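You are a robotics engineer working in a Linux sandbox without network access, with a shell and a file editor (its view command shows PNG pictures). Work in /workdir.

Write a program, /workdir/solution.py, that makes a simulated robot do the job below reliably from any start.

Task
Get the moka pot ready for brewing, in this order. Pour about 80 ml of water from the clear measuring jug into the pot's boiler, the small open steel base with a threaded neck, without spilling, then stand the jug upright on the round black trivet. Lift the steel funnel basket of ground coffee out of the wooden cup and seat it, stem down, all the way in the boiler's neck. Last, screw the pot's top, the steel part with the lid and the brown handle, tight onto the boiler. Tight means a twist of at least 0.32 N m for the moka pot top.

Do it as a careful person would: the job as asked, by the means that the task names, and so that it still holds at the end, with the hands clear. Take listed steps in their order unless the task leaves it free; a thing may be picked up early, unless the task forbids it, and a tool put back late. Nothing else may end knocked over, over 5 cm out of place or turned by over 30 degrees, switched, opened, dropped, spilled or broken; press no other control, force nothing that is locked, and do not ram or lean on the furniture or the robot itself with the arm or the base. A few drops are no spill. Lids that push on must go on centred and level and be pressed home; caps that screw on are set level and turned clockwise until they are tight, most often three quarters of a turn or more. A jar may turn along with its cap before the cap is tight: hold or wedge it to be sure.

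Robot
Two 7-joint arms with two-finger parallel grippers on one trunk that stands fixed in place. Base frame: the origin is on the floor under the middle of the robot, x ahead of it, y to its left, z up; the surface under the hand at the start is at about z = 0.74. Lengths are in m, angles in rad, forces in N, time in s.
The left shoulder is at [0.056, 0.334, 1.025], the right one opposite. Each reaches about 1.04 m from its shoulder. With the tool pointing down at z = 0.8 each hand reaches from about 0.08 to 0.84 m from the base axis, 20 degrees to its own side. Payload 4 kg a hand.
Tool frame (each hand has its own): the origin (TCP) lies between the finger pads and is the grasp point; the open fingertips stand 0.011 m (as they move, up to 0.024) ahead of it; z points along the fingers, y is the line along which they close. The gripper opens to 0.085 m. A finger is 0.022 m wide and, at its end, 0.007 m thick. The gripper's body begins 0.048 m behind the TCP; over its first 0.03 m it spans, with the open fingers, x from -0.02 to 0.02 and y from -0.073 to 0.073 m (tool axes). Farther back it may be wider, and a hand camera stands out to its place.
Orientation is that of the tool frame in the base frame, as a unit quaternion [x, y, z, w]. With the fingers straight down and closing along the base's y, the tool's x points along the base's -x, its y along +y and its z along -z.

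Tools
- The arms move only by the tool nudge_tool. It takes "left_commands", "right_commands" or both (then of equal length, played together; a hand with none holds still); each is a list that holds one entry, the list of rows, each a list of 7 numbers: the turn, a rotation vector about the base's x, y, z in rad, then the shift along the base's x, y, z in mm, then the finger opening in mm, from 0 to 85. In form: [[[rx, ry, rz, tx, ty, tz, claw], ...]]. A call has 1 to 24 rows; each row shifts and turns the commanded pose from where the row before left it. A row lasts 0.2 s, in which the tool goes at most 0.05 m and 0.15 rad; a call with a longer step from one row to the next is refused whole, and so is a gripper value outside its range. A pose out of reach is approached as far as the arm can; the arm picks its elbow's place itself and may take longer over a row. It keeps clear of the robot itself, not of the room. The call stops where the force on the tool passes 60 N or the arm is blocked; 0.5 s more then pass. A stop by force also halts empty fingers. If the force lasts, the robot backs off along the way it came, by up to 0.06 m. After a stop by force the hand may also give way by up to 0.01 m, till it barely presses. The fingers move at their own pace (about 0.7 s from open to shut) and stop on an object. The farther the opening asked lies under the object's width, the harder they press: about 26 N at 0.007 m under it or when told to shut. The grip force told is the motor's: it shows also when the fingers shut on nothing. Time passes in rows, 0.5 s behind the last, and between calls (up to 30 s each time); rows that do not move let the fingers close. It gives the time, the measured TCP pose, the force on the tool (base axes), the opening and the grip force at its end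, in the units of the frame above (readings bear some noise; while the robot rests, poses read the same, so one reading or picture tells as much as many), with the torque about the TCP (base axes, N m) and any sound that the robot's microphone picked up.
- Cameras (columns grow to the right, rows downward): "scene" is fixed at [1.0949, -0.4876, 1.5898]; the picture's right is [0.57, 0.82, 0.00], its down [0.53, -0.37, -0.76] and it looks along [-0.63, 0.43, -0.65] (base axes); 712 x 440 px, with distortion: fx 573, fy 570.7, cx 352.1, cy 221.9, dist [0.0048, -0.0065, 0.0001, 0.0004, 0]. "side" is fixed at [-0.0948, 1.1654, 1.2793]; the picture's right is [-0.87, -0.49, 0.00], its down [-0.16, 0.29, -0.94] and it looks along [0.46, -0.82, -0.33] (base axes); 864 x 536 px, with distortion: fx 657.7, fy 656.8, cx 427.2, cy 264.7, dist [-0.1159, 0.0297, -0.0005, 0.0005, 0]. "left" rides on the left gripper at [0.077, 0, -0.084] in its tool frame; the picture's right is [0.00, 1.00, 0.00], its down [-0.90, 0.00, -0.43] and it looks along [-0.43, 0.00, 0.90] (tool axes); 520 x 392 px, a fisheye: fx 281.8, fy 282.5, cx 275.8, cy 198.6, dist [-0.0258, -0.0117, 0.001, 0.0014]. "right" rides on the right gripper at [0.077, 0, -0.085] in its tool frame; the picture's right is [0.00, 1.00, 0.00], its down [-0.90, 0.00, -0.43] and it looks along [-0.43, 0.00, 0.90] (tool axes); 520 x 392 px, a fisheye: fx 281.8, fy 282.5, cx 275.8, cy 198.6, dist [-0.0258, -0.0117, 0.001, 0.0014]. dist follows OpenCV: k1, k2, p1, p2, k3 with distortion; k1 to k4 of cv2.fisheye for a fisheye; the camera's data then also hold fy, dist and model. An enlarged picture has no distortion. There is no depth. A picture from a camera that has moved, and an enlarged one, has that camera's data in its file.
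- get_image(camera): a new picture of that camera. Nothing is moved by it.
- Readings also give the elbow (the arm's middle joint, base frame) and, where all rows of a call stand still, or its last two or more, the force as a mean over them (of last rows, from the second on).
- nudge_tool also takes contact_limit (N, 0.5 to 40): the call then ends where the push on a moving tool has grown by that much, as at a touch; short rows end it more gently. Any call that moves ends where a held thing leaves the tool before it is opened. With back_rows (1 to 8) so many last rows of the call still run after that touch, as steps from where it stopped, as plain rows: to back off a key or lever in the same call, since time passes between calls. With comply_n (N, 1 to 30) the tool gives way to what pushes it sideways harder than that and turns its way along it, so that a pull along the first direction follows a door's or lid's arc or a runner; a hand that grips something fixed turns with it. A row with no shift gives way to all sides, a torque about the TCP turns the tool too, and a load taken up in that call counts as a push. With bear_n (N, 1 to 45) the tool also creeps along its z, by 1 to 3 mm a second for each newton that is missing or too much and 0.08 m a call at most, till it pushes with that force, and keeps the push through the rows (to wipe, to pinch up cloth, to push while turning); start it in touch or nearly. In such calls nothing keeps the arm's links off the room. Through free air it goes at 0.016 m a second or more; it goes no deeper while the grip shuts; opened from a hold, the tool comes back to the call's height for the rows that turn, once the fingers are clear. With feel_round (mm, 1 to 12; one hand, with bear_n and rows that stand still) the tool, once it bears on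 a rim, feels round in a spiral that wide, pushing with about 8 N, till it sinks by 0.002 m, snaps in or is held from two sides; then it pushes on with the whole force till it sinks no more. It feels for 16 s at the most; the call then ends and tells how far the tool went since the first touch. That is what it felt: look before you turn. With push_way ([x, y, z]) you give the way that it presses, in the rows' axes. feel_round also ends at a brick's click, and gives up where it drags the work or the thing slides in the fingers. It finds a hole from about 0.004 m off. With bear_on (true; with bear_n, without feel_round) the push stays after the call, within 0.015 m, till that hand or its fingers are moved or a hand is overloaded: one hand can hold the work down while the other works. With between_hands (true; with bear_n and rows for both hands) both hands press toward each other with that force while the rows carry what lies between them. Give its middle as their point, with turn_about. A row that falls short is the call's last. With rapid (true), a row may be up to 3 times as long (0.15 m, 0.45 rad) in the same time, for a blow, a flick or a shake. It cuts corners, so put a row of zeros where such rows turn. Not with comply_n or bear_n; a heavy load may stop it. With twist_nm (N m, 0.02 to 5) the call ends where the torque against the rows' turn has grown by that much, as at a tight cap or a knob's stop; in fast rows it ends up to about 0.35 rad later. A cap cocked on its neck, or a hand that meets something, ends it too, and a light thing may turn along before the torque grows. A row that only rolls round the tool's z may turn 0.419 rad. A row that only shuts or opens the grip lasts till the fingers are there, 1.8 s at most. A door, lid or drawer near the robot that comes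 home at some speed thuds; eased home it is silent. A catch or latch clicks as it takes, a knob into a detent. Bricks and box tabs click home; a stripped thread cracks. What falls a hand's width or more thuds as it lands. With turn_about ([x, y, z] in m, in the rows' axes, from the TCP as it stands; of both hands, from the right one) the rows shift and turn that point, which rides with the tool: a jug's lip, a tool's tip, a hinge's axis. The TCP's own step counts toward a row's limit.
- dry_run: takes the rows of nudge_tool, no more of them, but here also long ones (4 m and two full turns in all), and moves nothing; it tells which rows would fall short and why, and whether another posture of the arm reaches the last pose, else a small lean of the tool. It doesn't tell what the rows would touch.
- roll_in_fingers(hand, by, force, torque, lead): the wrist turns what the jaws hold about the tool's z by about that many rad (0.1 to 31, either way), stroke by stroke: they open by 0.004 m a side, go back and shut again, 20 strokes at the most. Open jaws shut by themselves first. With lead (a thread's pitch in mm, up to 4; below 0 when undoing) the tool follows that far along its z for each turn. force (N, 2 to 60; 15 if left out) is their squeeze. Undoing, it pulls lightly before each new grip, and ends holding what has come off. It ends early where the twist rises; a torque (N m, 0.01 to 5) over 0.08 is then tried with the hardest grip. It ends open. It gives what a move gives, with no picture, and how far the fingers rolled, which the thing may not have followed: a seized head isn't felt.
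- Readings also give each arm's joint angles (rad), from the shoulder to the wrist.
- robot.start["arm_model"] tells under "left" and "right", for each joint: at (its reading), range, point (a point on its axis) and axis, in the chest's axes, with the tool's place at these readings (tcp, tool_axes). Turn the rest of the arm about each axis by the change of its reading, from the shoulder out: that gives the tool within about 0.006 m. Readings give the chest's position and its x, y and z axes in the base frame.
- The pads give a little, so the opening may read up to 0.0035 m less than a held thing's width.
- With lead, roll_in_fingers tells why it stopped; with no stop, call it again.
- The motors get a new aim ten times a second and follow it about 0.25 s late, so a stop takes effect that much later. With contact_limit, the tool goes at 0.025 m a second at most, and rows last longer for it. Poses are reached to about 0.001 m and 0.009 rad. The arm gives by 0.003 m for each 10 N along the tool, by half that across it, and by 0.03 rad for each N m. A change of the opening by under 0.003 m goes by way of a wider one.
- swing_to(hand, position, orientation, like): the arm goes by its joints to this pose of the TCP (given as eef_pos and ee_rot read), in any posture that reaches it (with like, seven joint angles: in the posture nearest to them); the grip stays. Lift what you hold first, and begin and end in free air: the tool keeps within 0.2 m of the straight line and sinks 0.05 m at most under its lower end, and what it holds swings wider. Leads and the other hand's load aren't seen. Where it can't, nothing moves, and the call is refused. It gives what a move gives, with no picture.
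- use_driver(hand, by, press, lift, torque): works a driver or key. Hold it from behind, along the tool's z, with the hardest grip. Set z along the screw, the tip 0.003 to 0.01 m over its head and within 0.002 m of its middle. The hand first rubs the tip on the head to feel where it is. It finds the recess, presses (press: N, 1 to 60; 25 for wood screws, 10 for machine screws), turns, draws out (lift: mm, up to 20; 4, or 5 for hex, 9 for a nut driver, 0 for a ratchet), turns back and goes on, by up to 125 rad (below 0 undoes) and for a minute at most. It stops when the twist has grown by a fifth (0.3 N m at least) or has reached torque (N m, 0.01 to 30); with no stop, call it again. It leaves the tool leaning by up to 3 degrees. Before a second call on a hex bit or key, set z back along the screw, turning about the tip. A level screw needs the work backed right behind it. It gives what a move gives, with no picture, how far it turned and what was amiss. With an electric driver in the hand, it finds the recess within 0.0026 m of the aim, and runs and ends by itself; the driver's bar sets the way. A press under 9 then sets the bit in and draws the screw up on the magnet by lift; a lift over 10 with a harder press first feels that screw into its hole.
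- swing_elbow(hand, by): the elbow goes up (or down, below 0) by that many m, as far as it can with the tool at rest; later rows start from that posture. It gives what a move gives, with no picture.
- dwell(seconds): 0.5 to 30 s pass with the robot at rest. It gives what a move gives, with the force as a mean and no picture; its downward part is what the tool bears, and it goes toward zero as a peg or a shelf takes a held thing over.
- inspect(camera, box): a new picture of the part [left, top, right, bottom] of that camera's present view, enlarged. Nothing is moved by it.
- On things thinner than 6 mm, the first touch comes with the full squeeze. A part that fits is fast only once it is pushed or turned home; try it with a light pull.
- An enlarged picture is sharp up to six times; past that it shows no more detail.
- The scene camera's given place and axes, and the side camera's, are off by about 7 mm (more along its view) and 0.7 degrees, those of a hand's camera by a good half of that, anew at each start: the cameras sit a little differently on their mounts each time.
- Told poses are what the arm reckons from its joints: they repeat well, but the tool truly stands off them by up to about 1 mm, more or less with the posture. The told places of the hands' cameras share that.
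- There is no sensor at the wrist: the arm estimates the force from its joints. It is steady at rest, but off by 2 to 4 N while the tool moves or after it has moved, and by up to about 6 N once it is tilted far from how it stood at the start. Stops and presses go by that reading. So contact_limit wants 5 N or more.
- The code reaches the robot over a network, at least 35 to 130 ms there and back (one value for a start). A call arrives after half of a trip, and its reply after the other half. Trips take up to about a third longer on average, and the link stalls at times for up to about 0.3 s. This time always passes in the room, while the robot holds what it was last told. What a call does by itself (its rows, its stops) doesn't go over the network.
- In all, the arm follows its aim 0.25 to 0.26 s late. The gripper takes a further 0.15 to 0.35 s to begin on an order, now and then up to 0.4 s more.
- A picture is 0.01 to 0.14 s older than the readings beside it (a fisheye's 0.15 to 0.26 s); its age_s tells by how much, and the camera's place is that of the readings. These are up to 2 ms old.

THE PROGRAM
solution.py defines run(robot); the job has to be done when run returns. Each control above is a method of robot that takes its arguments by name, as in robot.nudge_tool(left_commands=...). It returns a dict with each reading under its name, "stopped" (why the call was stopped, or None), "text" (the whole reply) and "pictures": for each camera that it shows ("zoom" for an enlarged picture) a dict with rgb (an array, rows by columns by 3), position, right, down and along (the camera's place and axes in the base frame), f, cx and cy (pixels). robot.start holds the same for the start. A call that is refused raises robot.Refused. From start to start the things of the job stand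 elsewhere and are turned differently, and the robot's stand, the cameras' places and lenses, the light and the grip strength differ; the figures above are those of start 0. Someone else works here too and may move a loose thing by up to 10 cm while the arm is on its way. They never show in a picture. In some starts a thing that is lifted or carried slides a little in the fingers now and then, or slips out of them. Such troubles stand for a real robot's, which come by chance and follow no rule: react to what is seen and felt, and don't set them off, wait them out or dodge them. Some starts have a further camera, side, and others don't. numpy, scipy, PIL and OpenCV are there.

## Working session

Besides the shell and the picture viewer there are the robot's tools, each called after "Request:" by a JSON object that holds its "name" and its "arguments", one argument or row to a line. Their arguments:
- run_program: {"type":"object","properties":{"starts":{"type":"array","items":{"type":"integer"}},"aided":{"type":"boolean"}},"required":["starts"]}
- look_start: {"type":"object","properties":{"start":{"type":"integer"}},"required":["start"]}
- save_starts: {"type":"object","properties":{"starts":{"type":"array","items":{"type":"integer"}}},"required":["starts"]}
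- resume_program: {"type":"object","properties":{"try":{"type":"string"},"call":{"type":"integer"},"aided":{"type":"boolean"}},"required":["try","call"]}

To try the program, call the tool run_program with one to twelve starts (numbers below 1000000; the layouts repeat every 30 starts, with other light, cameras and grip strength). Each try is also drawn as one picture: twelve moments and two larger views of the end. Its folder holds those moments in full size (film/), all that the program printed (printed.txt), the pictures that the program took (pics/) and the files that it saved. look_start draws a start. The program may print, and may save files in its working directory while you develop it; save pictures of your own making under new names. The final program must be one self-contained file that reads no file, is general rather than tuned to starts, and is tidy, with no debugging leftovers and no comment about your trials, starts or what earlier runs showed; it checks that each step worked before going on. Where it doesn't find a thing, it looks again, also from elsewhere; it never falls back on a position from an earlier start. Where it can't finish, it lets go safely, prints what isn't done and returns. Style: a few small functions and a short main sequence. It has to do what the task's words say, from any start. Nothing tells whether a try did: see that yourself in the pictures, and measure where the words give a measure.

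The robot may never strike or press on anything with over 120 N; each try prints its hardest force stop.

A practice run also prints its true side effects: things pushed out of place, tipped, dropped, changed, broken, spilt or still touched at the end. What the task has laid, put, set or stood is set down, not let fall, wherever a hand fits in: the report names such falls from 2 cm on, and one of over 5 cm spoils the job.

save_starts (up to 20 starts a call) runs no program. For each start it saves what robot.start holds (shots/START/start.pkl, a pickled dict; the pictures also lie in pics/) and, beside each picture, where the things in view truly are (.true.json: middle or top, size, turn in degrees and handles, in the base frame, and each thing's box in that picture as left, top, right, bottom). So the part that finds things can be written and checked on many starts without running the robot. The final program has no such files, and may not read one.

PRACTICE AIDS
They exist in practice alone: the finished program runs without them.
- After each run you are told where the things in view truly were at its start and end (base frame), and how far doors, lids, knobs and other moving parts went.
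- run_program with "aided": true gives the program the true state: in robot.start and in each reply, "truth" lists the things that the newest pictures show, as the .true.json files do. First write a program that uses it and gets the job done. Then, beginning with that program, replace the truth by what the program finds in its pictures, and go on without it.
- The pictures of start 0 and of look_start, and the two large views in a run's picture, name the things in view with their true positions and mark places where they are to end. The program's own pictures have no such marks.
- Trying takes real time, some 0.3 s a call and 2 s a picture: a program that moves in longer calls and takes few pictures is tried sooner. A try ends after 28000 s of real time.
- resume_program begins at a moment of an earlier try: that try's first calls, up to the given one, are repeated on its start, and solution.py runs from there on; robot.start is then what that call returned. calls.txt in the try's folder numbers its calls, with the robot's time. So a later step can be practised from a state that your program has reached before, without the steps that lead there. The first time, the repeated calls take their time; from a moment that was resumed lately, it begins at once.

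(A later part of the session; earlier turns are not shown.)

```bash
cd /workdir; cat src/e_jug.py
```

```text
# ---------------------------------------------------------------- the jug

LIP, TOE = np.array([0.0725, 0, JUG_HEIGHT]), np.array([0.0525, 0, 0])
FROM_BEHIND = Pose([-0.096, 0, 0.108], pointing(0, deg(75)))        # the tool in the jug's frame
FROM_ABOVE = [Pose([-0.089, 0, 0.125], pointing(0, deg(-15))), Pose([-0.089, 0, 0.125], pointing(math.pi, deg(15)))]
JUG_BALLS = np.array([[0, 0, 0.05, 0.058], [0, 0, 0.11, 0.061], [0.055, 0, 0.135, 0.02],
                      [-0.088, 0, 0.05, 0.014], [-0.088, 0, 0.125, 0.014]])
CARRY_TILT = deg(30)    # tipped forward, the jug's weight twists the pinch on its handle less
JUG_PACE = dict(floor=1.065, step=0.022, turn=0.07)
WANTED_ML, ML_PER_RADIAN, BOILER_FLOOR = 80.0, 1100.0, 0.006


def rocked(jug, tilt):
    """The upright jug, tipped forward over the front of its foot."""
    return Pose.putting(TOE, jug @ TOE, jug.R @ tipped(0, tilt))


def pick_burden(bench, jug):
    """The cost of taking the jug from behind, or of leaving it, where it stands so."""
    hand = [jug @ (FROM_BEHIND + [-0.06, 0, 0]), jug @ FROM_BEHIND, rocked(jug, CARRY_TILT) @ FROM_BEHIND]
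    pillars, backward = bench.pillars("jug", "trivet"), max(0, -jug.R[:, 0] @ heading(deg(70)))
    return (bench.right.burden(hand, pillars) + crowding([jug, rocked(jug, CARRY_TILT)], JUG_BALLS, pillars)
            + 5 * backward)


def plan_turn(bench, jug):
    """The tool poses that slide the jug round by its handle till it can be taken from behind."""
    arm, pillars, facing, plans = bench.right, bench.pillars("jug"), bearing(jug.R[:, 0]), []
    goals = [(azimuth, shift) for azimuth in np.radians(np.arange(20, 130, 10))
             for shift in [np.zeros(3)] + [0.05 * heading(way) for way in np.arange(8) * math.pi / 4]]
    costs = [pick_burden(bench, Pose(jug.p + shift, tipped(azimuth))) + 6 * norm(shift) for azimuth, shift in goals]
    for index in np.argsort(costs)[:12]:
        azimuth, shift = goals[index]
        short = wrap(azimuth - facing)
        for angle in (short, short - math.copysign(math.tau, short)):
            jugs = [Pose(jug.p + shift * min(1, 2 * u), tipped(facing + angle * u)) for u in np.linspace(0, 1, 17)]
            for hold in FROM_ABOVE:
                hand = [pose @ hold for pose in jugs]
                jump = np.abs(np.diff([arm.roll_at(pose) for pose in hand])).max()
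                plans.append((costs[index] + arm.burden(hand, pillars) + 0.1 * abs(angle) + 100 * (jump > 1)
                              + crowding(jugs[2:], JUG_BALLS, pillars), hand))
    return min(plans, key=lambda plan: plan[0])[1]


def turn_jug(bench):
    arm = bench.right

    def lookout(jug):
        twist = lean_and_twist(plan_turn(bench, jug)[0])[1]
        return min((viewpoint(jug @ (JUG_HEIGHT * UP), 0.27, pointing(twist, deg(lean))) for lean in (5, 15, 25)),
                   key=arm.strain)
    jug = bench.close_in(arm, "jug", lookout)
    hand = plan_turn(bench, jug)
    arm.fly(hand[0] + UP * 0.06, floor=0.97)
    bench.make_sure(arm, "jug", match_rim)
    arm.go(hand[0], step=0.005, contact_limit=12)
    arm.shut_on("jug", jug)
    arm.move(*hand, step=0.012, turn=0.1)
    bench.places["jug"] = Pose(at_height(arm.load().p, jug.p[2]), tipped(bearing(arm.load().R[:, 0])))
    arm.let_go(50, arm.pose + UP * 0.07)


def see_held_jug(arm, watcher=None):
    """Check how the jug lies in the fingers; a second camera in front of it makes that exact."""
    arm.check_grip()
    jug, pinch = arm.load(), arm.held.inverse().p
    views = [arm.look(jug @ (JUG_HEIGHT * UP), 0.09)]
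    seen, score = fit(views, match_rim_from_behind, jug, [0.008, 0.002, 0.012, 0, 0.3, 0], 0.002, 0.15, pinch)
    if watcher:
        views.append(watcher.look(jug @ (JUG_HEIGHT * UP), 0.09))
        seen, score = fit(views, match_rim_from_behind, seen, [0.004, 0.002, 0.004, 0, 0.03, 0.04], 0.002, 0.15, pinch)
    if score < 0.2:
        raise Setback("cannot make out the jug in the hand")
    if max(norm(seen @ LIP - jug @ LIP), apart(seen, jug) / 2) > (0.002 if watcher else 0.007):
        arm.held = arm.pose.inverse() @ seen


def take_jug(bench):
    arm = bench.right
    arm.opening = 50.0
    if pick_burden(bench, bench.places["jug"]) > 0.7:
        turn_jug(bench)
    jug = bench.close_in(arm, "jug", lambda jug: jug @ Pose([-0.1, 0, 0.24], pointing(0, deg(55))))
    if pick_burden(bench, jug) > 2:
        raise Setback("the jug's handle is out of reach")
    arm.go(jug @ (FROM_BEHIND + [-0.05, 0, 0.08]), jug @ (FROM_BEHIND + [-0.04, 0, 0]), step=0.025)
    bench.make_sure(arm, "jug", match_rim_from_behind)
    arm.go(jug @ FROM_BEHIND, step=0.005, contact_limit=12)
    arm.shut_on("jug", arm.pose @ FROM_BEHIND.inverse())
    arm.go(*[arm.placing(rocked(jug, CARRY_TILT * u) + UP * 0.015 * u) for u in np.linspace(0, 1, 7)],
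           step=0.01, turn=0.05)
    see_held_jug(arm)


def pouring(neck, azimuth, tilt):
    """The jug with its lip low over the boiler's mouth and its foot clear of the table."""
    R = tipped(azimuth, tilt)
    height = max(neck[2] + 0.012, TABLE + 0.02 + (R @ (LIP - TOE))[2])
    return Pose.putting(LIP, at_height(neck - 0.007 * heading(azimuth), height), R)


def plan_pour(bench):
    """Which way the spout is to face, and from where the left hand is to watch the boiler fill."""
    neck, pillars = bench.places["boiler"].p, bench.pillars("jug", "boiler")

    def pour_cost(azimuth):
        jugs = [pouring(neck, azimuth, deg(tilt)) for tilt in (30, 50, 70)]
        return (bench.right.burden([jug @ FROM_BEHIND for jug in jugs], pillars) + crowding(jugs, JUG_BALLS, pillars)
                + (azimuth - deg(90)) ** 2)
    azimuth = min(np.radians(np.arange(40, 150, 5)), key=pour_cost)
    watches = [(turn, viewpoint(neck, distance, pointing(azimuth + math.pi + turn, deg(38) + DROOP)))
               for turn in np.radians(np.arange(-70, 71, 10)) for distance in (0.3, 0.38)]
    return azimuth, min(watches, key=lambda watch: bench.left.burden([watch[1]], pillars) + 0.3 * watch[0] ** 2)[1]


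def bring_jug(bench):
    """Carry the jug up to the boiler, the left hand watching; returns the way that the spout faces."""
    left, right = bench.left, bench.right
    for _ in range(4):
        azimuth, watch = plan_pour(bench)
        left.fly(watch)
        near = pouring(bench.places["boiler"].p, azimuth, CARRY_TILT) + (0.03 * UP - 0.05 * heading(azimuth))
        right.fly(right.placing(near), **JUG_PACE)
        see_held_jug(right)
        if bench.refind(left, "boiler") < 0.015:
            return azimuth
        left.rest()
    raise Setback("the boiler keeps moving")


def millilitres(arm, neck):
    """The water in the boiler, as the arm's camera sees it."""
    view = arm.look(neck, 0.045)
    seen, score = fit([view], match_neck, Pose(neck), [0.004, 0.004, 0, 0, 0, 0], 0.001)
    if score < 0.3 or norm(seen.p - neck) > 0.005:
        raise Setback("the boiler has moved")
    return max(0.0, water_level(view, seen.p) - BOILER_FLOOR) * math.pi * WATER_RADIUS ** 2 * 1e6


def trickle(bench, azimuth, water):
    """Tip the jug a little further whenever the flow ebbs, and back once the boiler nears the wanted level."""
    left, right, neck = bench.left, bench.right, bench.places["boiler"].p

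    def tip(*tilts, step=0.012, turn=0.05):
        return right.move(*[right.placing(pouring(neck, azimuth, tilt)) for tilt in tilts], step=step, turn=turn)
    tilt, rise = deg(50), 0.0
    tip(*np.linspace(CARRY_TILT, tilt, 4))
    try:
        while water + np.clip(rise, 0, 8) < WANTED_ML - 4:
            if rise < 3:
                see_held_jug(right, left)
                tilt += np.clip(0.8 * (WANTED_ML - water) / ML_PER_RADIAN, deg(0.5), deg(1.5))
                if tilt > deg(72) or tip(tilt, step=0.005, turn=0.02):
                    raise Setback("the pour does not go as it should")
            if water:
                right.call("dwell", seconds=0.5)
            before, water = water, millilitres(left, neck)
            rise = water - before
    finally:
        tip(*np.linspace(tilt - deg(6), CARRY_TILT, 5))


def pour_water(bench):
    if not bench.right.holding:
        take_jug(bench)
    azimuth, neck = bring_jug(bench), bench.places["boiler"].p
    water = millilitres(bench.left, neck)
    if water < WANTED_ML - 8:
        trickle(bench, azimuth, water)
        water = millilitres(bench.left, neck)
    if water < WANTED_ML - 8:
        raise Setback("the boiler holds too little water")
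    print(f"The boiler holds about {water:.0f} ml of water" + (", which is too much." if water > WANTED_ML + 15 else "."))


def waiting(jug):
    """Where the carried jug waits, short of its place and out of the other camera's way."""
    return rocked(jug, CARRY_TILT) + (0.12 * UP - 0.1 * jug.R[:, 0])


def hovering(jug):
    return rocked(jug, CARRY_TILT) + 0.03 * UP


def plan_stand(bench):
    """How the jug is to stand on the trivet: within the arm's reach, and clear of the work at the boiler."""
    trivet, neck = bench.places["trivet"].p, bench.places["boiler"].p
    jugs = [Pose(trivet + shift * heading(bearing(trivet - neck)), tipped(azimuth))
            for azimuth in np.radians(np.arange(-20, 160, 5)) for shift in (0, 0.012)]
    return min(jugs, key=lambda jug: pick_burden(bench, jug) + bench.right.burden([waiting(jug) @ FROM_BEHIND])
               + 20 * norm(jug.p - trivet) + crowding([jug], JUG_BALLS, [[*neck[:2], 1.0, 0.08]]))


def set_jug_down(bench, jug):
    """Set the front of the foot down first, rock the jug upright, and leave it backward."""
    arm = bench.right
    see_held_jug(arm)
    arm.move(*[arm.placing(rocked(jug, CARRY_TILT * u) + UP * 0.004 * u) for u in np.linspace(1, 0, 7)],
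             step=0.005, turn=0.04, contact_limit=20)
    if apart(arm.load(), jug) > 0.02:
        raise Setback("something is in the jug's way")
    bench.note("jug", jug)
    back = arm.pose + -0.05 * jug.R[:, 0]
    arm.let_go(50, back, back + UP * 0.08)


def stand_jug(bench):
    left, right = bench.left, bench.right
    left.rest()
    if not right.holding:
        take_jug(bench)
    for _ in range(4):
        right.fly(right.placing(waiting(plan_stand(bench))), **JUG_PACE)
        see_held_jug(right)
        if bench.refind(left, "trivet") < 0.02:
            break
    else:
        raise Setback("the trivet keeps moving")
    jug = plan_stand(bench)
    right.fly(right.placing(hovering(jug)), **JUG_PACE)
    bench.make_sure(left, "trivet")
    set_jug_down(bench, jug)
    right.go(jug @ Pose([-0.11, 0, 0.24], pointing(0, deg(58))))
    if bench.refind(right, "jug") > 0.025:
        raise Setback("the jug does not stand in the middle of the trivet")
```

```bash
cd /workdir; cat src/f_pot.py
```

```text
# ---------------------------------------------------------------- the funnel

FLANGE_IN_TOOL = np.array([-0.005, 0, 0.0155])
FUNNEL_BALLS = np.array([[0, 0, -0.01, 0.03], [0, 0, -0.05, 0.008]])


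def funnel_grasp(bench, funnel):
    """A slanting pinch on the flange's edge, with both fingertips above the cup and the wrist well bent."""
    arm, pillars = bench.right, bench.pillars("funnel")

    def cost(grasp):
        straight = max(0, deg(30) - wrap(bearing(grasp.R[:, 2]) - arm.plane(grasp)))
        return arm.burden([grasp, grasp + UP * 0.07], pillars) + (grasp.R[2, 1] / 0.1) ** 2 + 6 * straight
    return min((Pose.putting(FLANGE_IN_TOOL, funnel.p, funnel.R @ pointing(azimuth, deg(lean)))
                for azimuth in np.radians(np.arange(0, 150, 4)) for lean in (45, 57, 69)), key=cost)


def see_held_funnel(arm):
    arm.check_grip()
    view = arm.look(arm.load().p, 0.045)
    seen, score = settle_funnel(view, fit([view], match_funnel, arm.load(), [0.008, 0.008, 0.008, 0, 0, 0])[0])
    if score < 0.45:
        raise Setback("cannot make out the funnel in the hand")
    arm.held = arm.pose.inverse() @ seen


def take_funnel(bench):
    arm = bench.right
    arm.opening, arm.wrist_flipped = 66.0, True

    def lookout(funnel):
        grasp = funnel_grasp(bench, funnel)
        return grasp + (0.07 * UP - 0.04 * grasp.R[:, 2])
    funnel = bench.close_in(arm, "funnel", lookout)
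    bench.scan(arm, arm.look(), "jar", funnel.p, [0.14, 0.14])
    grasp = funnel_grasp(bench, funnel)
    arm.fly(grasp + UP * 0.02, floor=0.9, step=0.02)
    bench.make_sure(arm, "funnel")
    arm.go(grasp, step=0.004, contact_limit=12)
    arm.shut_on("funnel", funnel)
    out = arm.pose + funnel.R[:, 2] * 0.02
    arm.go(out, out + UP * 0.05, step=0.01)
    see_held_funnel(arm)


def levelled(arm, place, azimuth):
    """The tool pose, fingers toward the azimuth, that has the held funnel upright at the place."""
    return arm.placing(Pose(place, tipped(azimuth - bearing(arm.held.R[0] + arm.held.R[2]))))


def plan_funnel(bench, neck):
    """Which way the fingers are to point at the boiler, and from where the camera sees it past the funnel."""
    arm, pillars = bench.right, bench.pillars("boiler", "funnel")

    def lookout(azimuth):
        return levelled(arm, neck.p + 0.075 * UP - 0.13 * heading(azimuth), azimuth)

    def cost(azimuth):
        hand = [lookout(azimuth), levelled(arm, neck.p, azimuth)]
        return arm.burden(hand, pillars) + crowding([hand[0] @ arm.held], FUNNEL_BALLS, pillars) + 0.03 * azimuth
    azimuth = min(np.radians(np.arange(30, 180, 10)), key=cost)
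    return azimuth, lookout(azimuth)


def seat_funnel(bench):
    arm = bench.right
    if not arm.holding:
        take_funnel(bench)
    neck = bench.close_in(arm, "boiler", lambda neck: plan_funnel(bench, neck)[1], step=0.025, turn=0.08)
    azimuth = plan_funnel(bench, neck)[0]

    def over(lift):
        return levelled(arm, neck.p + UP * lift, azimuth)
    see_held_funnel(arm)
    arm.go(over(0.075), step=0.015)
    arm.go(over(0.04), step=0.005, contact_limit=10)
    see_held_funnel(arm)
    touched = arm.move(over(0.035), over(-0.004), step=0.002, contact_limit=10)
    arm.check_grip()
    print("flange above neck", touched, arm.load().p - neck.p)
    if not touched or arm.load().p[2] > neck.p[2] + 0.012:
        arm.move(over(0.075), step=0.01)
        raise Setback("the funnel does not go into the boiler's neck")
    arm.move(arm.pose + UP * 0.001)
    arm.let_go(66, arm.pose + UP * 0.07)
    bench.note("funnel", neck + UP * 0.002)
    bench.refind(arm, "funnel")
    funnel = bench.places["funnel"]
    print("seated", funnel.p - neck.p, funnel.R[:, 2])
    if norm(funnel.p - neck.p) > 0.008 or funnel.R[2, 2] < math.cos(deg(6)):
        raise Setback("the funnel does not sit in the boiler's neck")
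    bench.note("boiler", Pose(at_height(bench.places.pop("funnel").p, neck.p[2] + 0.001)),
               KINDS["funnel"]._replace(settle=None))


# ---------------------------------------------------------------- the top

PINCH_DEPTH, SCREWED_HEIGHT = 0.01, 0.079       # the pinch under the lid; the lid over the boiler's neck
STROKE, LEAST_TURN = 2.6, 3.6                   # the last joint's way to either side; the thread binds after more
PRESS, LAST_PRESS, TIGHT = 45.0, 54.0, 0.36     # N, N, N m
CLOCKWISE = np.array([0, 0, -0.1, 0, 0, 0])
TOP_BALLS = np.array([[0, 0, -0.045, 0.08]])


def over_lid(arm, place, roll):
    """The tool upright at the pinch on a lid at the place, with the last joint at the roll."""
    pinch = Pose(place - PINCH_DEPTH * UP, pointing(0))
    return Pose(pinch.p, pointing(arm.plane(pinch) + roll))


def pinch_top(bench, arm):
    """Pinch the top across its lid, clear of the handle and the spout, with room to turn it clockwise."""
    arm.opening = 85.0

    def grasp(top):
        grasps = [Pose(top.p - PINCH_DEPTH * UP, top.R @ pointing(azimuth + deg(skew)))
                  for azimuth in (0, math.pi) for skew in (0, -20, 20)]
        return min(grasps, key=lambda pose: abs(arm.roll_at(pose) - 1.8) + 1.5 * abs(pose.R[:, 0] @ top.R[:, 1]))

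    def lookout(top):
        R, across = grasp(top).R, heading(arm.plane(grasp(top)) - math.pi / 2)
        return min((Pose(top.p + UP * 0.12, spin(deg(lean) * across) @ R) for lean in (0, 15)), key=arm.strain)
    top = bench.close_in(arm, "top", lookout)
    arm.fly(grasp(top) + UP * 0.045, floor=0.9, step=0.02)
    bench.make_sure(arm, "top")
    arm.go(grasp(top), step=0.004, contact_limit=12)
    arm.shut_on("top", top)


def see_held_top(arm):
    arm.check_grip()
    lid = arm.pose @ Pose(arm.held.p, pointing(0))
    seen, score = fit([arm.look(lid.p, 0.06)], match_held_top, lid, [0.008, 0.002, 0.014, 0, 0, 0], 0.0015)
    if score < 0.35:
        raise Setback("cannot make out the top in the hand")
    if norm(seen.p - lid.p) > 0.0025:
        arm.held.p = arm.pose.inverse() @ seen.p


def take_top(bench, arm):
    pinch_top(bench, arm)
    arm.go(arm.pose + UP * 0.015, step=0.005)
    see_held_top(arm)


def set_top_down(bench, arm):
    """Stand the top on a free spot of the table that both hands reach."""
    def cost(place):
        return (sum(hand.strain(over_lid(hand, place, 0)) for hand in (bench.left, bench.right))
                + crowding([Pose(place)], TOP_BALLS, bench.pillars("top")))
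    place = min((np.array([x, y, TABLE + LID_HEIGHT]) for x in np.arange(0.32, 0.47, 0.035)
                 for y in np.arange(-0.25, 0.26, 0.05)), key=cost)
    upright = Pose(place, over_lid(arm, place, 0).R @ arm.held.R)
    arm.fly(arm.placing(upright + UP * 0.025), step=0.025)
    arm.move(arm.placing(upright + UP * -0.015), step=0.003, contact_limit=10)
    arm.move(arm.pose + UP * 0.002)
    bench.note("top", upright)
    arm.let_go(85, arm.pose + UP * 0.08)


def top_lookout(bench, arm, neck):
    """From where the camera sees the boiler past the held top."""
    pillars, lid = bench.pillars("top", "boiler"), neck.p + UP * (LID_HEIGHT + 0.03)

    def cost(pose):
        return (arm.burden([pose], pillars) + crowding([pose @ arm.held], TOP_BALLS, pillars)
                + 0.1 * abs(STROKE - arm.roll_at(pose)))
    return min((over_lid(arm, lid, roll) @ Pose(shift) for roll in np.linspace(-1, STROKE, 10)
                for shift in ([-0.08, -0.07, 0], [-0.08, 0.07, 0], [-0.14, 0, 0])), key=cost)


def set_top_on(bench, arm):
    """Lower the top over the boiler's neck and press it onto the thread; says whether it went on."""
    neck = bench.close_in(arm, "boiler", lambda neck: top_lookout(bench, arm, neck), step=0.025, turn=0.12)

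    def over(lift):
        lid = neck.p + UP * (LID_HEIGHT + lift)
        return arm.placing(Pose(lid, over_lid(arm, lid, STROKE).R @ arm.held.R))
    see_held_top(arm)
    arm.fly(over(0.015), floor=0, step=0.015, turn=0.12)
    see_held_top(arm)
    touched = arm.move(over(0.012), over(-0.016), step=0.002, contact_limit=10)
    print("touch", arm.load().p - neck.p)
    for search in ({}, {"feel_round": 4}) if touched else ():
        arm.send([np.zeros(6)] * 3, bear_n=10, **search)
        see_held_top(arm)
        print("seat", arm.load().p - neck.p)
        if abs(arm.load().p[2] - neck.p[2] - SCREWED_HEIGHT - 0.003) < 0.005:
            return True
    arm.move(over(0.03), step=0.01)
    return False


def put_top_on(bench):
    """Set the top on the boiler with the hand that can turn it there, the other one passing it if need be."""
    arm, other = bench.right, bench.left
    if arm.strain(over_lid(arm, bench.places["boiler"].p + UP * LID_HEIGHT, 0)) > 0.88:
        arm, other = other, arm
    if not (arm.holding or other.holding) and arm.strain(over_lid(arm, bench.places["top"].p, 0)) > 0.88:
        take_top(bench, other)
    if other.holding:
        set_top_down(bench, other)
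    other.rest()
    if not arm.holding:
        take_top(bench, arm)
    if not set_top_on(bench, arm):
        set_top_down(bench, arm)
        raise Setback("the top does not go onto the boiler's neck")
    bench.screwer, bench.turned = arm, 0.0


def stroke(bench, arm):
    """Turn the top clockwise as far as the wrist goes, pressing so that the table holds the boiler; True if it binds."""
    twists = []
    while arm.roll > 0.2 - STROKE:
        start = arm.pose
        arm.send([CLOCKWISE] * 4, bear_n=PRESS if bench.turned > 1.2 else 15)
        bench.turned += wrap(bearing(start.R[:, 0]) - bearing(arm.pose.R[:, 0]))
        twists.append(arm.torque[2])
        print("twist", round(bench.turned, 1), arm.pose.p, arm.force, arm.torque[2], arm.roll)
        arm.check_grip()
        if len(twists) > 3 and np.mean(twists[-3:]) > TIGHT:
            return True
    return False


def screw_top(bench):
    if not bench.screwer:
        put_top_on(bench)
    arm, height = bench.screwer, bench.places["boiler"].p[2] + SCREWED_HEIGHT
    for _ in range(4):
        if not arm.holding:
            pinch_top(bench, arm)
        bound = stroke(bench, arm)
        if bound and bench.turned < LEAST_TURN:
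            arm.send([-CLOCKWISE] * int(10 * bench.turned), bear_n=10)
            arm.go(arm.pose + UP * 0.05, step=0.005)
            bench.screwer = None
            raise Setback("the top has gone on askew")
        if bound:
            arm.send([[0, 0, 0, 0, 0, -np.clip((LAST_PRESS - arm.force[2]) * 0.3, 0, 3.5)], *[CLOCKWISE] * 3])
            print("last", arm.force, arm.torque[2])
        bench.note("top", Pose(at_height(arm.pose.p, height), tipped(bearing(arm.load().R[:, 0]))))
        arm.let_go(85, arm.pose + UP * 0.06)
        if bound:
            return
    raise Setback("the top does not come tight")


# ---------------------------------------------------------------- the job

def clear_hands(bench):
    """Open the hands that hold nothing and lift them off whatever they were at."""
    for arm in (bench.left, bench.right):
        if arm.holding and abs(arm.width - PINCH_WIDTHS[arm.holding]) > 0.006:
            arm.holding = None
        if not arm.holding:
            arm.let_go(85, Pose(at_height(arm.pose.p, max(arm.pose.p[2], 0.95)), arm.pose.R))


def put_back(bench, arm):
    """Stand what the hand holds where it came from, or the top on a free spot."""
    if arm.holding == "jug":
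        arm.fly(arm.placing(hovering(bench.places["jug"])), **JUG_PACE)
        set_jug_down(bench, bench.places["jug"])
    elif arm.holding == "funnel":
        home = arm.placing(bench.places["funnel"])
        arm.fly(home + UP * 0.07, step=0.025)
        arm.move(home, step=0.003, contact_limit=10)
        arm.let_go(66, arm.pose + UP * 0.07)
    elif arm.holding == "top":
        set_top_down(bench, arm)


def attempt(bench, step, tries=5):
    """Do a step, looking for what is missing and beginning anew after a setback; says whether it is done."""
    for _ in range(tries):
        try:
            if bench.lost:
                bench.survey()
            step(bench)
            return True
        except (Setback, bench.robot.Refused) as setback:
            print("Setback:", setback)
            clear_hands(bench)
    return False


def leave(bench):
    for arm in (bench.left, bench.right):
        attempt(bench, lambda bench: (put_back(bench, arm), arm.rest()), 2)


STEPS = [
    ("checking the left camera", lambda bench: bench.true_up_camera(bench.left)),
    ("checking the right camera", lambda bench: bench.true_up_camera(bench.right)),
    ("pouring the water", pour_water),
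    ("standing the jug on the trivet", stand_jug),
    ("seating the funnel", seat_funnel),
    ("screwing the top on", screw_top),
]


def run(robot):
    bench, steps = Bench(robot), list(STEPS)
    while steps and attempt(bench, steps[0][1]):
        steps.pop(0)
    bench.lost.clear()
    leave(bench)
    print("Not done: " + ", ".join(name for name, _ in steps) if steps else "The moka pot is ready.")
```

```bash
cd /workdir; for f in dev/with.sh dev/probe_head.sh dev/brief.sh dev/log.sh dev/show.py dev/sub.py dev/plans.py; do echo "--- $f"; cat $f; done; ls runs | tail -30; ls dev; nproc; free -g
```

```text
--- dev/with.sh
#!/bin/sh
# with.sh <<EOF extra code : the dev build with extra code behind it
cd /workdir; ./build.sh; cat >> solution.py; python -m py_compile solution.py
--- dev/probe_head.sh
#!/bin/sh
cd /workdir; cat src/a_geometry.py src/b_vision.py src/c_arm.py > solution.py; cat >> solution.py <<'EOT'

np.set_printoptions(precision=1, suppress=True, linewidth=200)
T, CLOCK, GRIP = {}, [0], [0]
_call = Arm.call
def _logged(self, tool, **a):
    o = _call(self, tool, **a)
    for t in o.get('truth', []): T[t['name']] = {**T.get(t['name'], {}), **t}
    CLOCK[0] = o.get('clock', CLOCK[0]); GRIP[0] = o.get(self.side + '_gripper_force', GRIP[0])
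    return o
Arm.call = _logged
LOG = open('log.txt', 'w')
def say(*a): print(*a, file=LOG, flush=True)
EOT
cat >> solution.py
--- dev/brief.sh
#!/bin/sh
# brief.sh RUN : the telling lines of the logs
for d in runs/$1*; do echo "== $d"; grep -v "ml 0.0\|hand same\|\] fly\|PRINT twist\|STOPPED.*as much as was asked\|spent\|${2:-@@@}" $d/log.txt | sed 's/stopped in row.*far along[^[]*//' | cut -c1-140; grep "twist" $d/log.txt | awk '{printf "%s:%s ", $4, $(NF-1)} END {print ""}'; done
--- dev/log.sh
#!/bin/sh
# log.sh RUN [grep -v pattern]
for d in runs/$1*; do echo "== $d"; grep -v "ml 0.0\|hand same\|${2:-@@@}" $d/log.txt | cut -c1-170; done
--- dev/show.py
"""show.py RUNGLOB COLS WIDTH [filter: tag substring or n1-n2]  -> /tmp/m.png"""
import sys, glob, pickle, cv2, numpy as np
def load(run):
    D = pickle.load(open(run + '/data.pkl', 'rb'))
    for d in D:
        r = d['picture']['rgb']
        if r.ndim < 3: d['picture']['rgb'] = cv2.imdecode(r, 1)
    return D
def montage(ims, cols, w, out='/tmp/m.png'):
    H = max(int(i.shape[0] * w / i.shape[1]) for i, _ in ims); H = min(H, w)
    rows = (len(ims) + cols - 1) // cols
    M = np.zeros((rows * H, cols * w, 3), np.uint8)
    for k, (i, label) in enumerate(ims):
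        s = min(w / i.shape[1], H / i.shape[0])
        i = cv2.resize(i[..., ::-1], None, fx=s, fy=s, interpolation=cv2.INTER_AREA if s < 1 else cv2.INTER_CUBIC)[:H, :w].copy()
        cv2.putText(i, label, (3, 13), 0, 0.42, (0, 255, 255), 1)
        M[k // cols * H:k // cols * H + i.shape[0], k % cols * w:k % cols * w + i.shape[1]] = i
    cv2.imwrite(out, M)
if __name__ == '__main__':
    ims = []
    for run in sorted(glob.glob('runs/' + sys.argv[1] + '*')):
        for d in load(run):
            keep = len(sys.argv) < 5
            for f in sys.argv[4:]:
                if f[0].isdigit():
                    a, b = (f.split('-') * 2)[:2]; keep |= int(a) <= d['n'] <= int(b)
                else: keep |= f in '/'.join(d['tag'])
            if keep: ims.append((d['picture']['rgb'], f"{run.split('start')[1]}:{d['n']} {d['side'][0]} {d['tag'][-2]}"))
    print(len(ims)); montage(ims, int(sys.argv[2]), int(sys.argv[3]))
--- dev/sub.py
def sub(path, *pairs):
    s=open(path).read()
    for a,b in pairs:
        assert a in s, (path, a)
        s=s.replace(a,b)
    open(path,'w').write(s)
def between(path, a, b):
    s=open(path).read(); i=s.index(a); return s[i:s.index(b,i)]
--- dev/plans.py
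"""Offline check of the planners on all 30 layouts."""
import sys,pickle,time; sys.path.insert(0,'dev')
exec(''.join(open(f'src/{f}.py').read() for f in 'a_geometry b_vision c_arm d_find e_jug f_pot'.split()))
from truths import layout
from v1 import true_places
np.set_printoptions(precision=3,suppress=True,linewidth=200)
class R: pass
def bench_for(s):
    r=R(); r.start=pickle.load(open(f'shots/{s}/start.pkl','rb')); b=Bench(r)
    T=layout(s); P,az=true_places(T)
    b.places={k:Pose(v) for k,v in P.items()}; b.places['jug']=Pose(P['jug'],tipped(az)); b.places['top']=Pose(P['top'],tipped(deg(90)))
    return b
if __name__=='__main__':
  for s in range(30):
    b=bench_for(s); t=time.time(); jug=b.places['jug']; line=f'{s:2d} jug {jug.p[:2]} az {math.degrees(bearing(jug.R[:,0])):5.0f} pick {pick_burden(b,jug):6.1f}'
    if pick_burden(b,jug)>1.0:
        hand=plan_turn(b,jug); end=hand[-1]@(jug.inverse()@hand[0]).inverse()
        line+=f' turn->{math.degrees(bearing(end.R[:,0])):4.0f} shift {norm(end.p-jug.p):.2f} cost {b.right.burden(hand,b.pillars("jug")):.1f} strain {max(map(b.right.strain,hand)):.2f} pick {pick_burden(b,end):.1f}'
    else: line+=' '*52
    az,watch=plan_pour(b); neck=b.places['boiler'].p
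    hands=[pouring(neck,az,deg(k))@FROM_BEHIND for k in (30,50,70)]
    line+=f' | pour {math.degrees(az):4.0f} {b.right.burden(hands,b.pillars("jug","boiler")):.1f} watch {b.left.burden([watch],b.pillars("jug","boiler")):.1f}'
    if 'trivet' in b.places:
        j=plan_stand(b,b.places['trivet']); line+=f' | stand {math.degrees(bearing(j.R[:,0])):4.0f} {pick_burden(b,j):.1f} {b.right.burden([waiting(j)@FROM_BEHIND]):.1f} gap {norm((j.p-neck)[:2]):.2f}'
    print(line,f'{time.time()-t:.1f}s')
030_start64
030_start65
030_start66
030_start67
030_start68
030_start69
031_start32
031_start40
031_start47
031_start63
031_start65
031_start67
032_start32
032_start47
032_start67
033_start100
033_start125
033_start130
033_start155
033_start160
033_start185
033_start190
033_start215
033_start220
033_start245
033_start70
033_start95
034_start6
034_start70
034_start95
base.py
brief.sh
geo.py
jugvol.py
kin.py
log.sh
m1.png
m2.png
mont.py
p2.py
plans.py
probe_head.sh
show.py
sub.py
summ.py
t1.py
t2.py
t3.py
t4.py
t5.py
truths.py
v1.py
v2.py
v3.py
v4.py
v5.py
v6.py
v7.py
v8.py
with.sh
2
               total        used        free      shared  buff/cache   available
Mem:               3           0           3           0           0           3
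Swap:              0           0           0
```

View /workdir/start0/pics/000_scene.png

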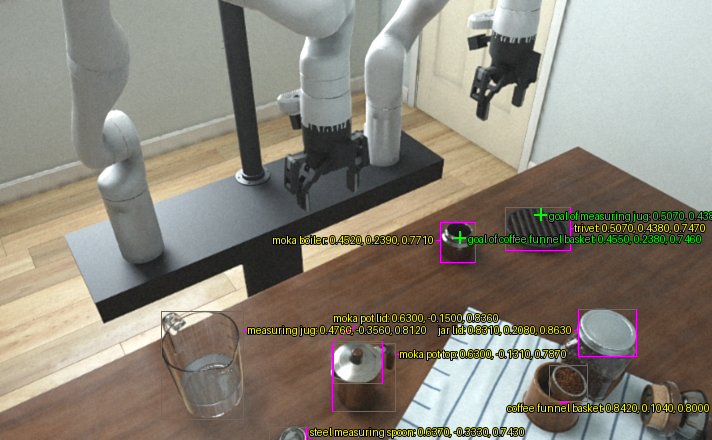

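```bash
cd /workdir; dev/brief.sh 028 | cut -c1-130 | grep -v "confirm\|mount" | head -150
```

```text
== runs/028_start32
[36] ==== step True clock 76.3 wall 99
[55] ==== step True clock 119.2 wall 152
[60] PRINT Setback: the jug seems to have been moved [0.19]
[70] sure jug 0.21 [-1.4 -3.4  0. ]
[82] sure jug 0.03 [-0.7  5.   0. ]
[96] jug in hand NEW 1 0.57 sag 0.8 [-1.9 -1.9 -0.7] tilt 49.9 true 51 lip err [-0.4  2.9  1.6] used [-0.4  2.9  1.6]
[108] jug in hand NEW 1 0.58 sag 3.7 [-1.1 -0.7 -2.5] tilt 57.5 true 55 lip err [ 1.2 -3.1 -5.2] used [ 1.2 -3.1 -5.2]
[112] jug in hand NEW 1 0.5 sag 1.1 [-2.1 -0.6 -1. ] tilt 53.6 true 54 lip err [1.6 1.9 0.1] used [1.6 1.9 0.1]
[126]   ml 29.1 0.61 t 206.8
[128]   ml 28.1 0.63 t 208.0
[133]   ml 66.3 0.61 t 211.4
[135]   ml 71.7 0.62 t 212.6
[137]   ml 76.3 0.73 t 216.5
[137] PRINT The boiler holds about 76 ml of water.
[137] ==== step True clock 216.5 wall 497
[146] sure trivet 0.51 [-0.2  0.6  0. ]
[153] ==== step True clock 242.3 wall 553
[162] sure funnel 0.84 [ 1.5 -0.4 -0.2]
[165]   ! STOPPED right nudge_tool stopped in row 8 (right hand): the held thing left the tool; the commanded pose is now the meas
[165] PRINT Setback: the right hand does not get where it should (stopped in row 8 (right hand): the held thing left the tool; the
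[178] sure funnel 0.91 [ 0.9 -0.5 -0. ]
[182] funnel in hand 0.79 [-4.6 -0.  15.4] [ 0.928 -0.034 -0.372] tilt 0.5 true 1 err [-0.1  0.8 -1.3]
[184]   ! STOPPED right nudge_tool stopped in row 8 (right hand): the held thing left the tool; the commanded pose is now the meas
[184]   > ['heard: thud']
[184] PRINT Setback: the right hand does not get where it should (stopped in row 8 (right hand): the held thing left the tool; the
[195] MOVED coffee funnel basket [0.843, 0.1, 0.8] -29.0 [0.836, 0.104, 0.8] -29.0 19
[196] PRINT Setback: the funnel seems to have been moved [0.27]
[209] sure funnel 0.85 [ 0.8 -0.1  0.3]
[211] MOVED wooden grounds cup [0.837, 0.101, 0.778] -70.0 [0.841, 0.107, 0.778] -62.0 0
[212] MOVED wooden grounds cup [0.841, 0.107, 0.778] -62.0 [0.82, 0.113, 0.778] -61.0 0
[212]   ! STOPPED right nudge_tool stopped in row 3 (right hand): the held thing left the tool; the commanded pose is now the meas
[212] PRINT Setback: the right hand does not get where it should (stopped in row 3 (right hand): the held thing left the tool; the
[229] sure funnel 0.76 [ 1.1 -0.1  0.3]
[234] funnel in hand 0.72 [-4.9 -0.  17.1] [ 0.84  -0.076 -0.538] tilt 19.2 true 21 err [-1.5 -0.5  1. ]
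[238] funnel in hand 0.78 [-4.5  0.2 17.2] [ 0.852 -0.083 -0.516] tilt 1.5 true 2 err [ 0.2 -1.6  1.4]
[241] funnel in hand 0.79 [-5.3 -0.  17.4] [ 0.845 -0.082 -0.528] tilt 1.0 true 3 err [ 0.4 -1.5  0.9]
[242] PRINT flange above neck [0.0002 0.0003 0.0084]
[246] PRINT seated [ 0.      0.0006 -0.0012] [ 0.1245 -0.0934  0.9878]
[246] PRINT Setback: the funnel does not sit in the boiler's neck None
[250] ==== step False clock 370.2 wall 860
[251] ==== step True clock 371.1 wall 860
[253] ==== step True clock 385.3 wall 873
[253] PRINT Not done: seating the funnel, screwing the top on

== runs/028_start40
[36] ==== step True clock 76.6 wall 112
[55] ==== step True clock 113.5 wall 162
[60] PRINT Setback: the jug seems to have been moved [0.16]
[70] sure jug 0.16 [-1.8 -1.1  0. ]
[82] sure jug 0.26 [0.4 0.7 0. ]
[92] jug in hand NEW 0 0.5 sag 3.9 [-4.7  0.1  4.2] tilt 33.9 true 35 lip err [-0.9  2.4 -1.6] used [-0.9  2.4 -1.6]
[101] jug in hand NEW 1 0.47 sag 4.5 [-2.7 -1.8  2.8] tilt 52.3 true 53 lip err [ 1.6  1.2 -0.9] used [ 1.6  1.2 -0.9]
[117] jug in hand NEW 1 0.42 sag 4.6 [-2.9 -5.3  2.3] tilt 57.6 true 58 lip err [ 5.6  1.9 -1.1] used [ 5.6  1.9 -1.1]
[121] jug in hand NEW 1 0.46 sag 4.8 [-2.5 -3.5  1.6] tilt 59.4 true 60 lip err [ 8.4  3.3 -0.8] used [ 8.4  3.3 -0.8]
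[123]   ml 4.5 0.61 t 201.8
[125]   ml 20.9 0.6 t 202.9
[127]   ml 30.0 0.62 t 204.1
[129]   ml 30.0 0.61 t 205.3
[134]   ml 49.0 0.58 t 208.6
[136]   ml 52.7 0.55 t 209.7
[138]   ml 53.6 0.58 t 211.1
[143]   ml 71.7 0.58 t 214.3
[145]   ml 74.4 0.68 t 218.1
[145] PRINT The boiler holds about 74 ml of water.
[145] ==== step True clock 218.1 wall 561
[155] sure trivet 0.44 [-1.1  1.   0. ]
[156] jug in hand NEW 0 0.6 sag 9.6 [-4.7 -2.5  3.7] tilt 34.7 true 36 lip err [ 2.9  0.6 -0.3] used [ 2.9  0.6 -0.3]
[162] ==== step True clock 249.7 wall 624
[171] sure funnel 0.75 [ 0.9 -0.6 -0.1]
[175] funnel in hand 0.77 [-7.6  0.2 17.1] [ 0.927  0.009 -0.375] tilt 9.9 true 11 err [ 0.1 -0.8 -1.5]
[177]   ! STOPPED right nudge_tool stopped in row 23 (right hand): the held thing left the tool; the commanded pose is now the mea
[177]   > ['heard: thud']
[177] PRINT Setback: the right hand does not get where it should (stopped in row 23 (right hand): the held thing left the tool; th
[190] MOVED lid [1.03, -0.21, 0.873] -102.0 [1.02, -0.32, 0.913] -102.0 0
[191] MOVED lid [1.02, -0.32, 0.913] -102.0 [1.03, -0.21, 0.873] -102.0 0
[191] MOVED lid [1.03, -0.21, 0.873] -102.0 [1.02, -0.32, 0.913] -102.0 0
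[192] MOVED lid [1.02, -0.32, 0.913] -102.0 [1.03, -0.21, 0.873] -102.0 0
[192] PRINT Setback: lost sight of the funnel None
[215] PRINT Setback: could not find the funnel None
[237] PRINT Setback: could not find the funnel None
[259] PRINT Setback: could not find the funnel None
[263] ==== step False clock 472.7 wall 973
[264] ==== step True clock 473.5 wall 974
[265] ==== step True clock 474.2 wall 975
[265] PRINT Not done: seating the funnel, screwing the top on

== runs/028_start47
[34] ==== step True clock 74.9 wall 112
[55] ==== step True clock 113.3 wall 163
[60] PRINT Setback: the jug seems to have been moved [0.1]
[70] sure jug 0.12 [-1.2  1.3  0. ]
[81] sure jug 0.25 [-0.1  0.7  0. ]
[85] jug in hand NEW 0 0.26 sag 4.0 [ 4.4  0.8 -3.1] tilt 33.5 true 33 lip err [ 1.9 -3.3  4.9] used [ 1.9 -3.3  4.9]
[90] jug in hand NEW 0 0.48 sag 10.7 [-6.   1.   1.5] tilt 37.3 true 38 lip err [0.7 2.  0.2] used [0.7 2.  0.2]
[95] jug in hand NEW 1 0.46 sag 11.0 [-5.1  2.2  1.4] tilt 49.7 true 50 lip err [-4.1  1.6 -0. ] used [-4.1  1.6 -0. ]
[123] jug in hand NEW 1 0.46 sag 11.1 [-4.9 -0.4  0.9] tilt 60.7 true 61 lip err [-4.6  2.1 -0.5] used [-4.6  2.1 -0.5]
[125]   ml 26.3 0.64 t 199.6
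[127]   ml 35.4 0.63 t 200.7
[129]   ml 42.7 0.64 t 201.8
[131]   ml 47.2 0.63 t 203.0
[133]   ml 52.7 0.64 t 204.1
[135]   ml 53.6 0.62 t 205.2
[137] jug in hand NEW 1 0.48 sag 11.0 [-4.8  4.5  1.2] tilt 61.8 true 62 lip err [-4.2  0.9 -0.2] used [-4.2  0.9 -0.2]
[140]   ml 68.1 0.59 t 208.7
[142]   ml 71.7 0.72 t 212.5
[142] PRINT Setback: the boiler holds too little water None
[152]   ml 71.7 0.72 t 221.3
[155] jug in hand NEW 1 0.54 sag 11.5 [-5.6  1.5 -0. ] tilt 50.2 true 51 lip err [-6.9  2.6  0.9] used [-6.9  2.6  0.9]
[158]   ml 71.7 0.72 t 228.8
[160] jug in hand NEW 1 0.39 sag 11.4 [-5.6 -2.2  0.6] tilt 50.6 true 51 lip err [-2.1  1.5 -0.4] used [-2.1  1.5 -0.4]
[163]   ml 70.8 0.71 t 231.9
[165] jug in hand NEW 1 0.46 sag 14.0 [-11.1   1.1   3.5] tilt 53.7 true 54 lip err [-1.5  2.2  0. ] used [-1.5  2.2  0. ]
[168]   ml 71.7 0.72 t 235.4
[173]   ml 71.7 0.72 t 238.5
[178]   ml 71.7 0.72 t 241.5
[183]   ml 70.8 0.72 t 244.9
[188]   ml 71.7 0.72 t 247.9
[193]   ml 71.7 0.71 t 251.1
[198]   ml 70.8 0.72 t 254.2
[203]   ml 71.7 0.71 t 257.3
[208]   ml 71.7 0.72 t 260.3
[213]   ml 71.7 0.72 t 263.6
[218]   ml 70.8 0.71 t 266.6
[223]   ml 71.7 0.67 t 269.8
[228]   ml 71.7 0.68 t 273.0
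[233]   ml 71.7 0.65 t 276.2
[235] jug in hand NEW 1 0.46 sag 14.1 [-10.6   5.2   3.5] tilt 58.1 true 58 lip err [-5.7  1.  -0.9] used [-5.7  1.  -0.9]
[238]   ml 71.7 0.63 t 279.9
[240] jug in hand NEW 1 0.54 sag 14.1 [-11.2   2.7   3.5] tilt 58.7 true 59 lip err [-9.3  2.4 -0.6] used [-9.3  2.4 -0.6]
[243]   ml 70.8 0.61 t 283.3
[245] jug in hand NEW 1 0.46 sag 13.9 [-10.9   8.1   4. ] tilt 58.6 true 59 lip err [-11.8   1.6  -0.5] used [-11.8   1.6  -0.5]
[248]   ml 71.7 0.61 t 286.8
[250] jug in hand NEW 1 0.47 sag 14.0 [-10.5   5.4   3.6] tilt 59.7 true 60 lip err [-15.4   2.7  -0. ] used [-15.4   2.7  -0. ]
[253]   ml 71.7 0.59 t 290.4
[255] jug in hand NEW 1 0.42 sag 14.1 [-10.3   7.8   3.6] tilt 60.3 true 61 lip err [-13.9   2.5  -0.1] used [-13.9   2.5  -0.1]
[258]   ml 71.7 0.58 t 293.2
[260] jug in hand NEW 1 0.5 sag 14.0 [-10.9   3.7   3.9] tilt 60.4 true 61 lip err [-13.3   3.3  -0. ] used [-13.3   3.3  -0. ]
[263]   ml 72.6 0.59 t 296.9
[268]   ml 71.7 0.59 t 300.0
[270] jug in hand NEW 1 0.5 sag 13.9 [-10.9   0.8   3.9] tilt 61.0 true 61 lip err [-8.3  1.9 -0.6] used [-8.3  1.9 -0.6]
[273]   ml 74.4 0.59 t 303.2
[275]   ml 72.6 0.72 t 307.1
[275] PRINT The boiler holds about 73 ml of water.
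[275] ==== step True clock 307.1 wall 1006
[286] sure trivet 0.49 [0.2 0.7 0. ]
[293] ==== step True clock 343.2 wall 1084
[302] sure funnel 0.77 [ 0.2 -0.4 -0. ]
[306] funnel in hand 0.79 [-6.9  0.9 18. ] [ 0.924  0.006 -0.381] tilt 10.9 true 12 err [-0.1 -1.1 -1.5]
[311] funnel in hand 0.86 [-7.1  0.7 17.9] [ 0.929 -0.011 -0.371] tilt 0.9 true 2 err [-0.1 -1.4 -1.2]
```

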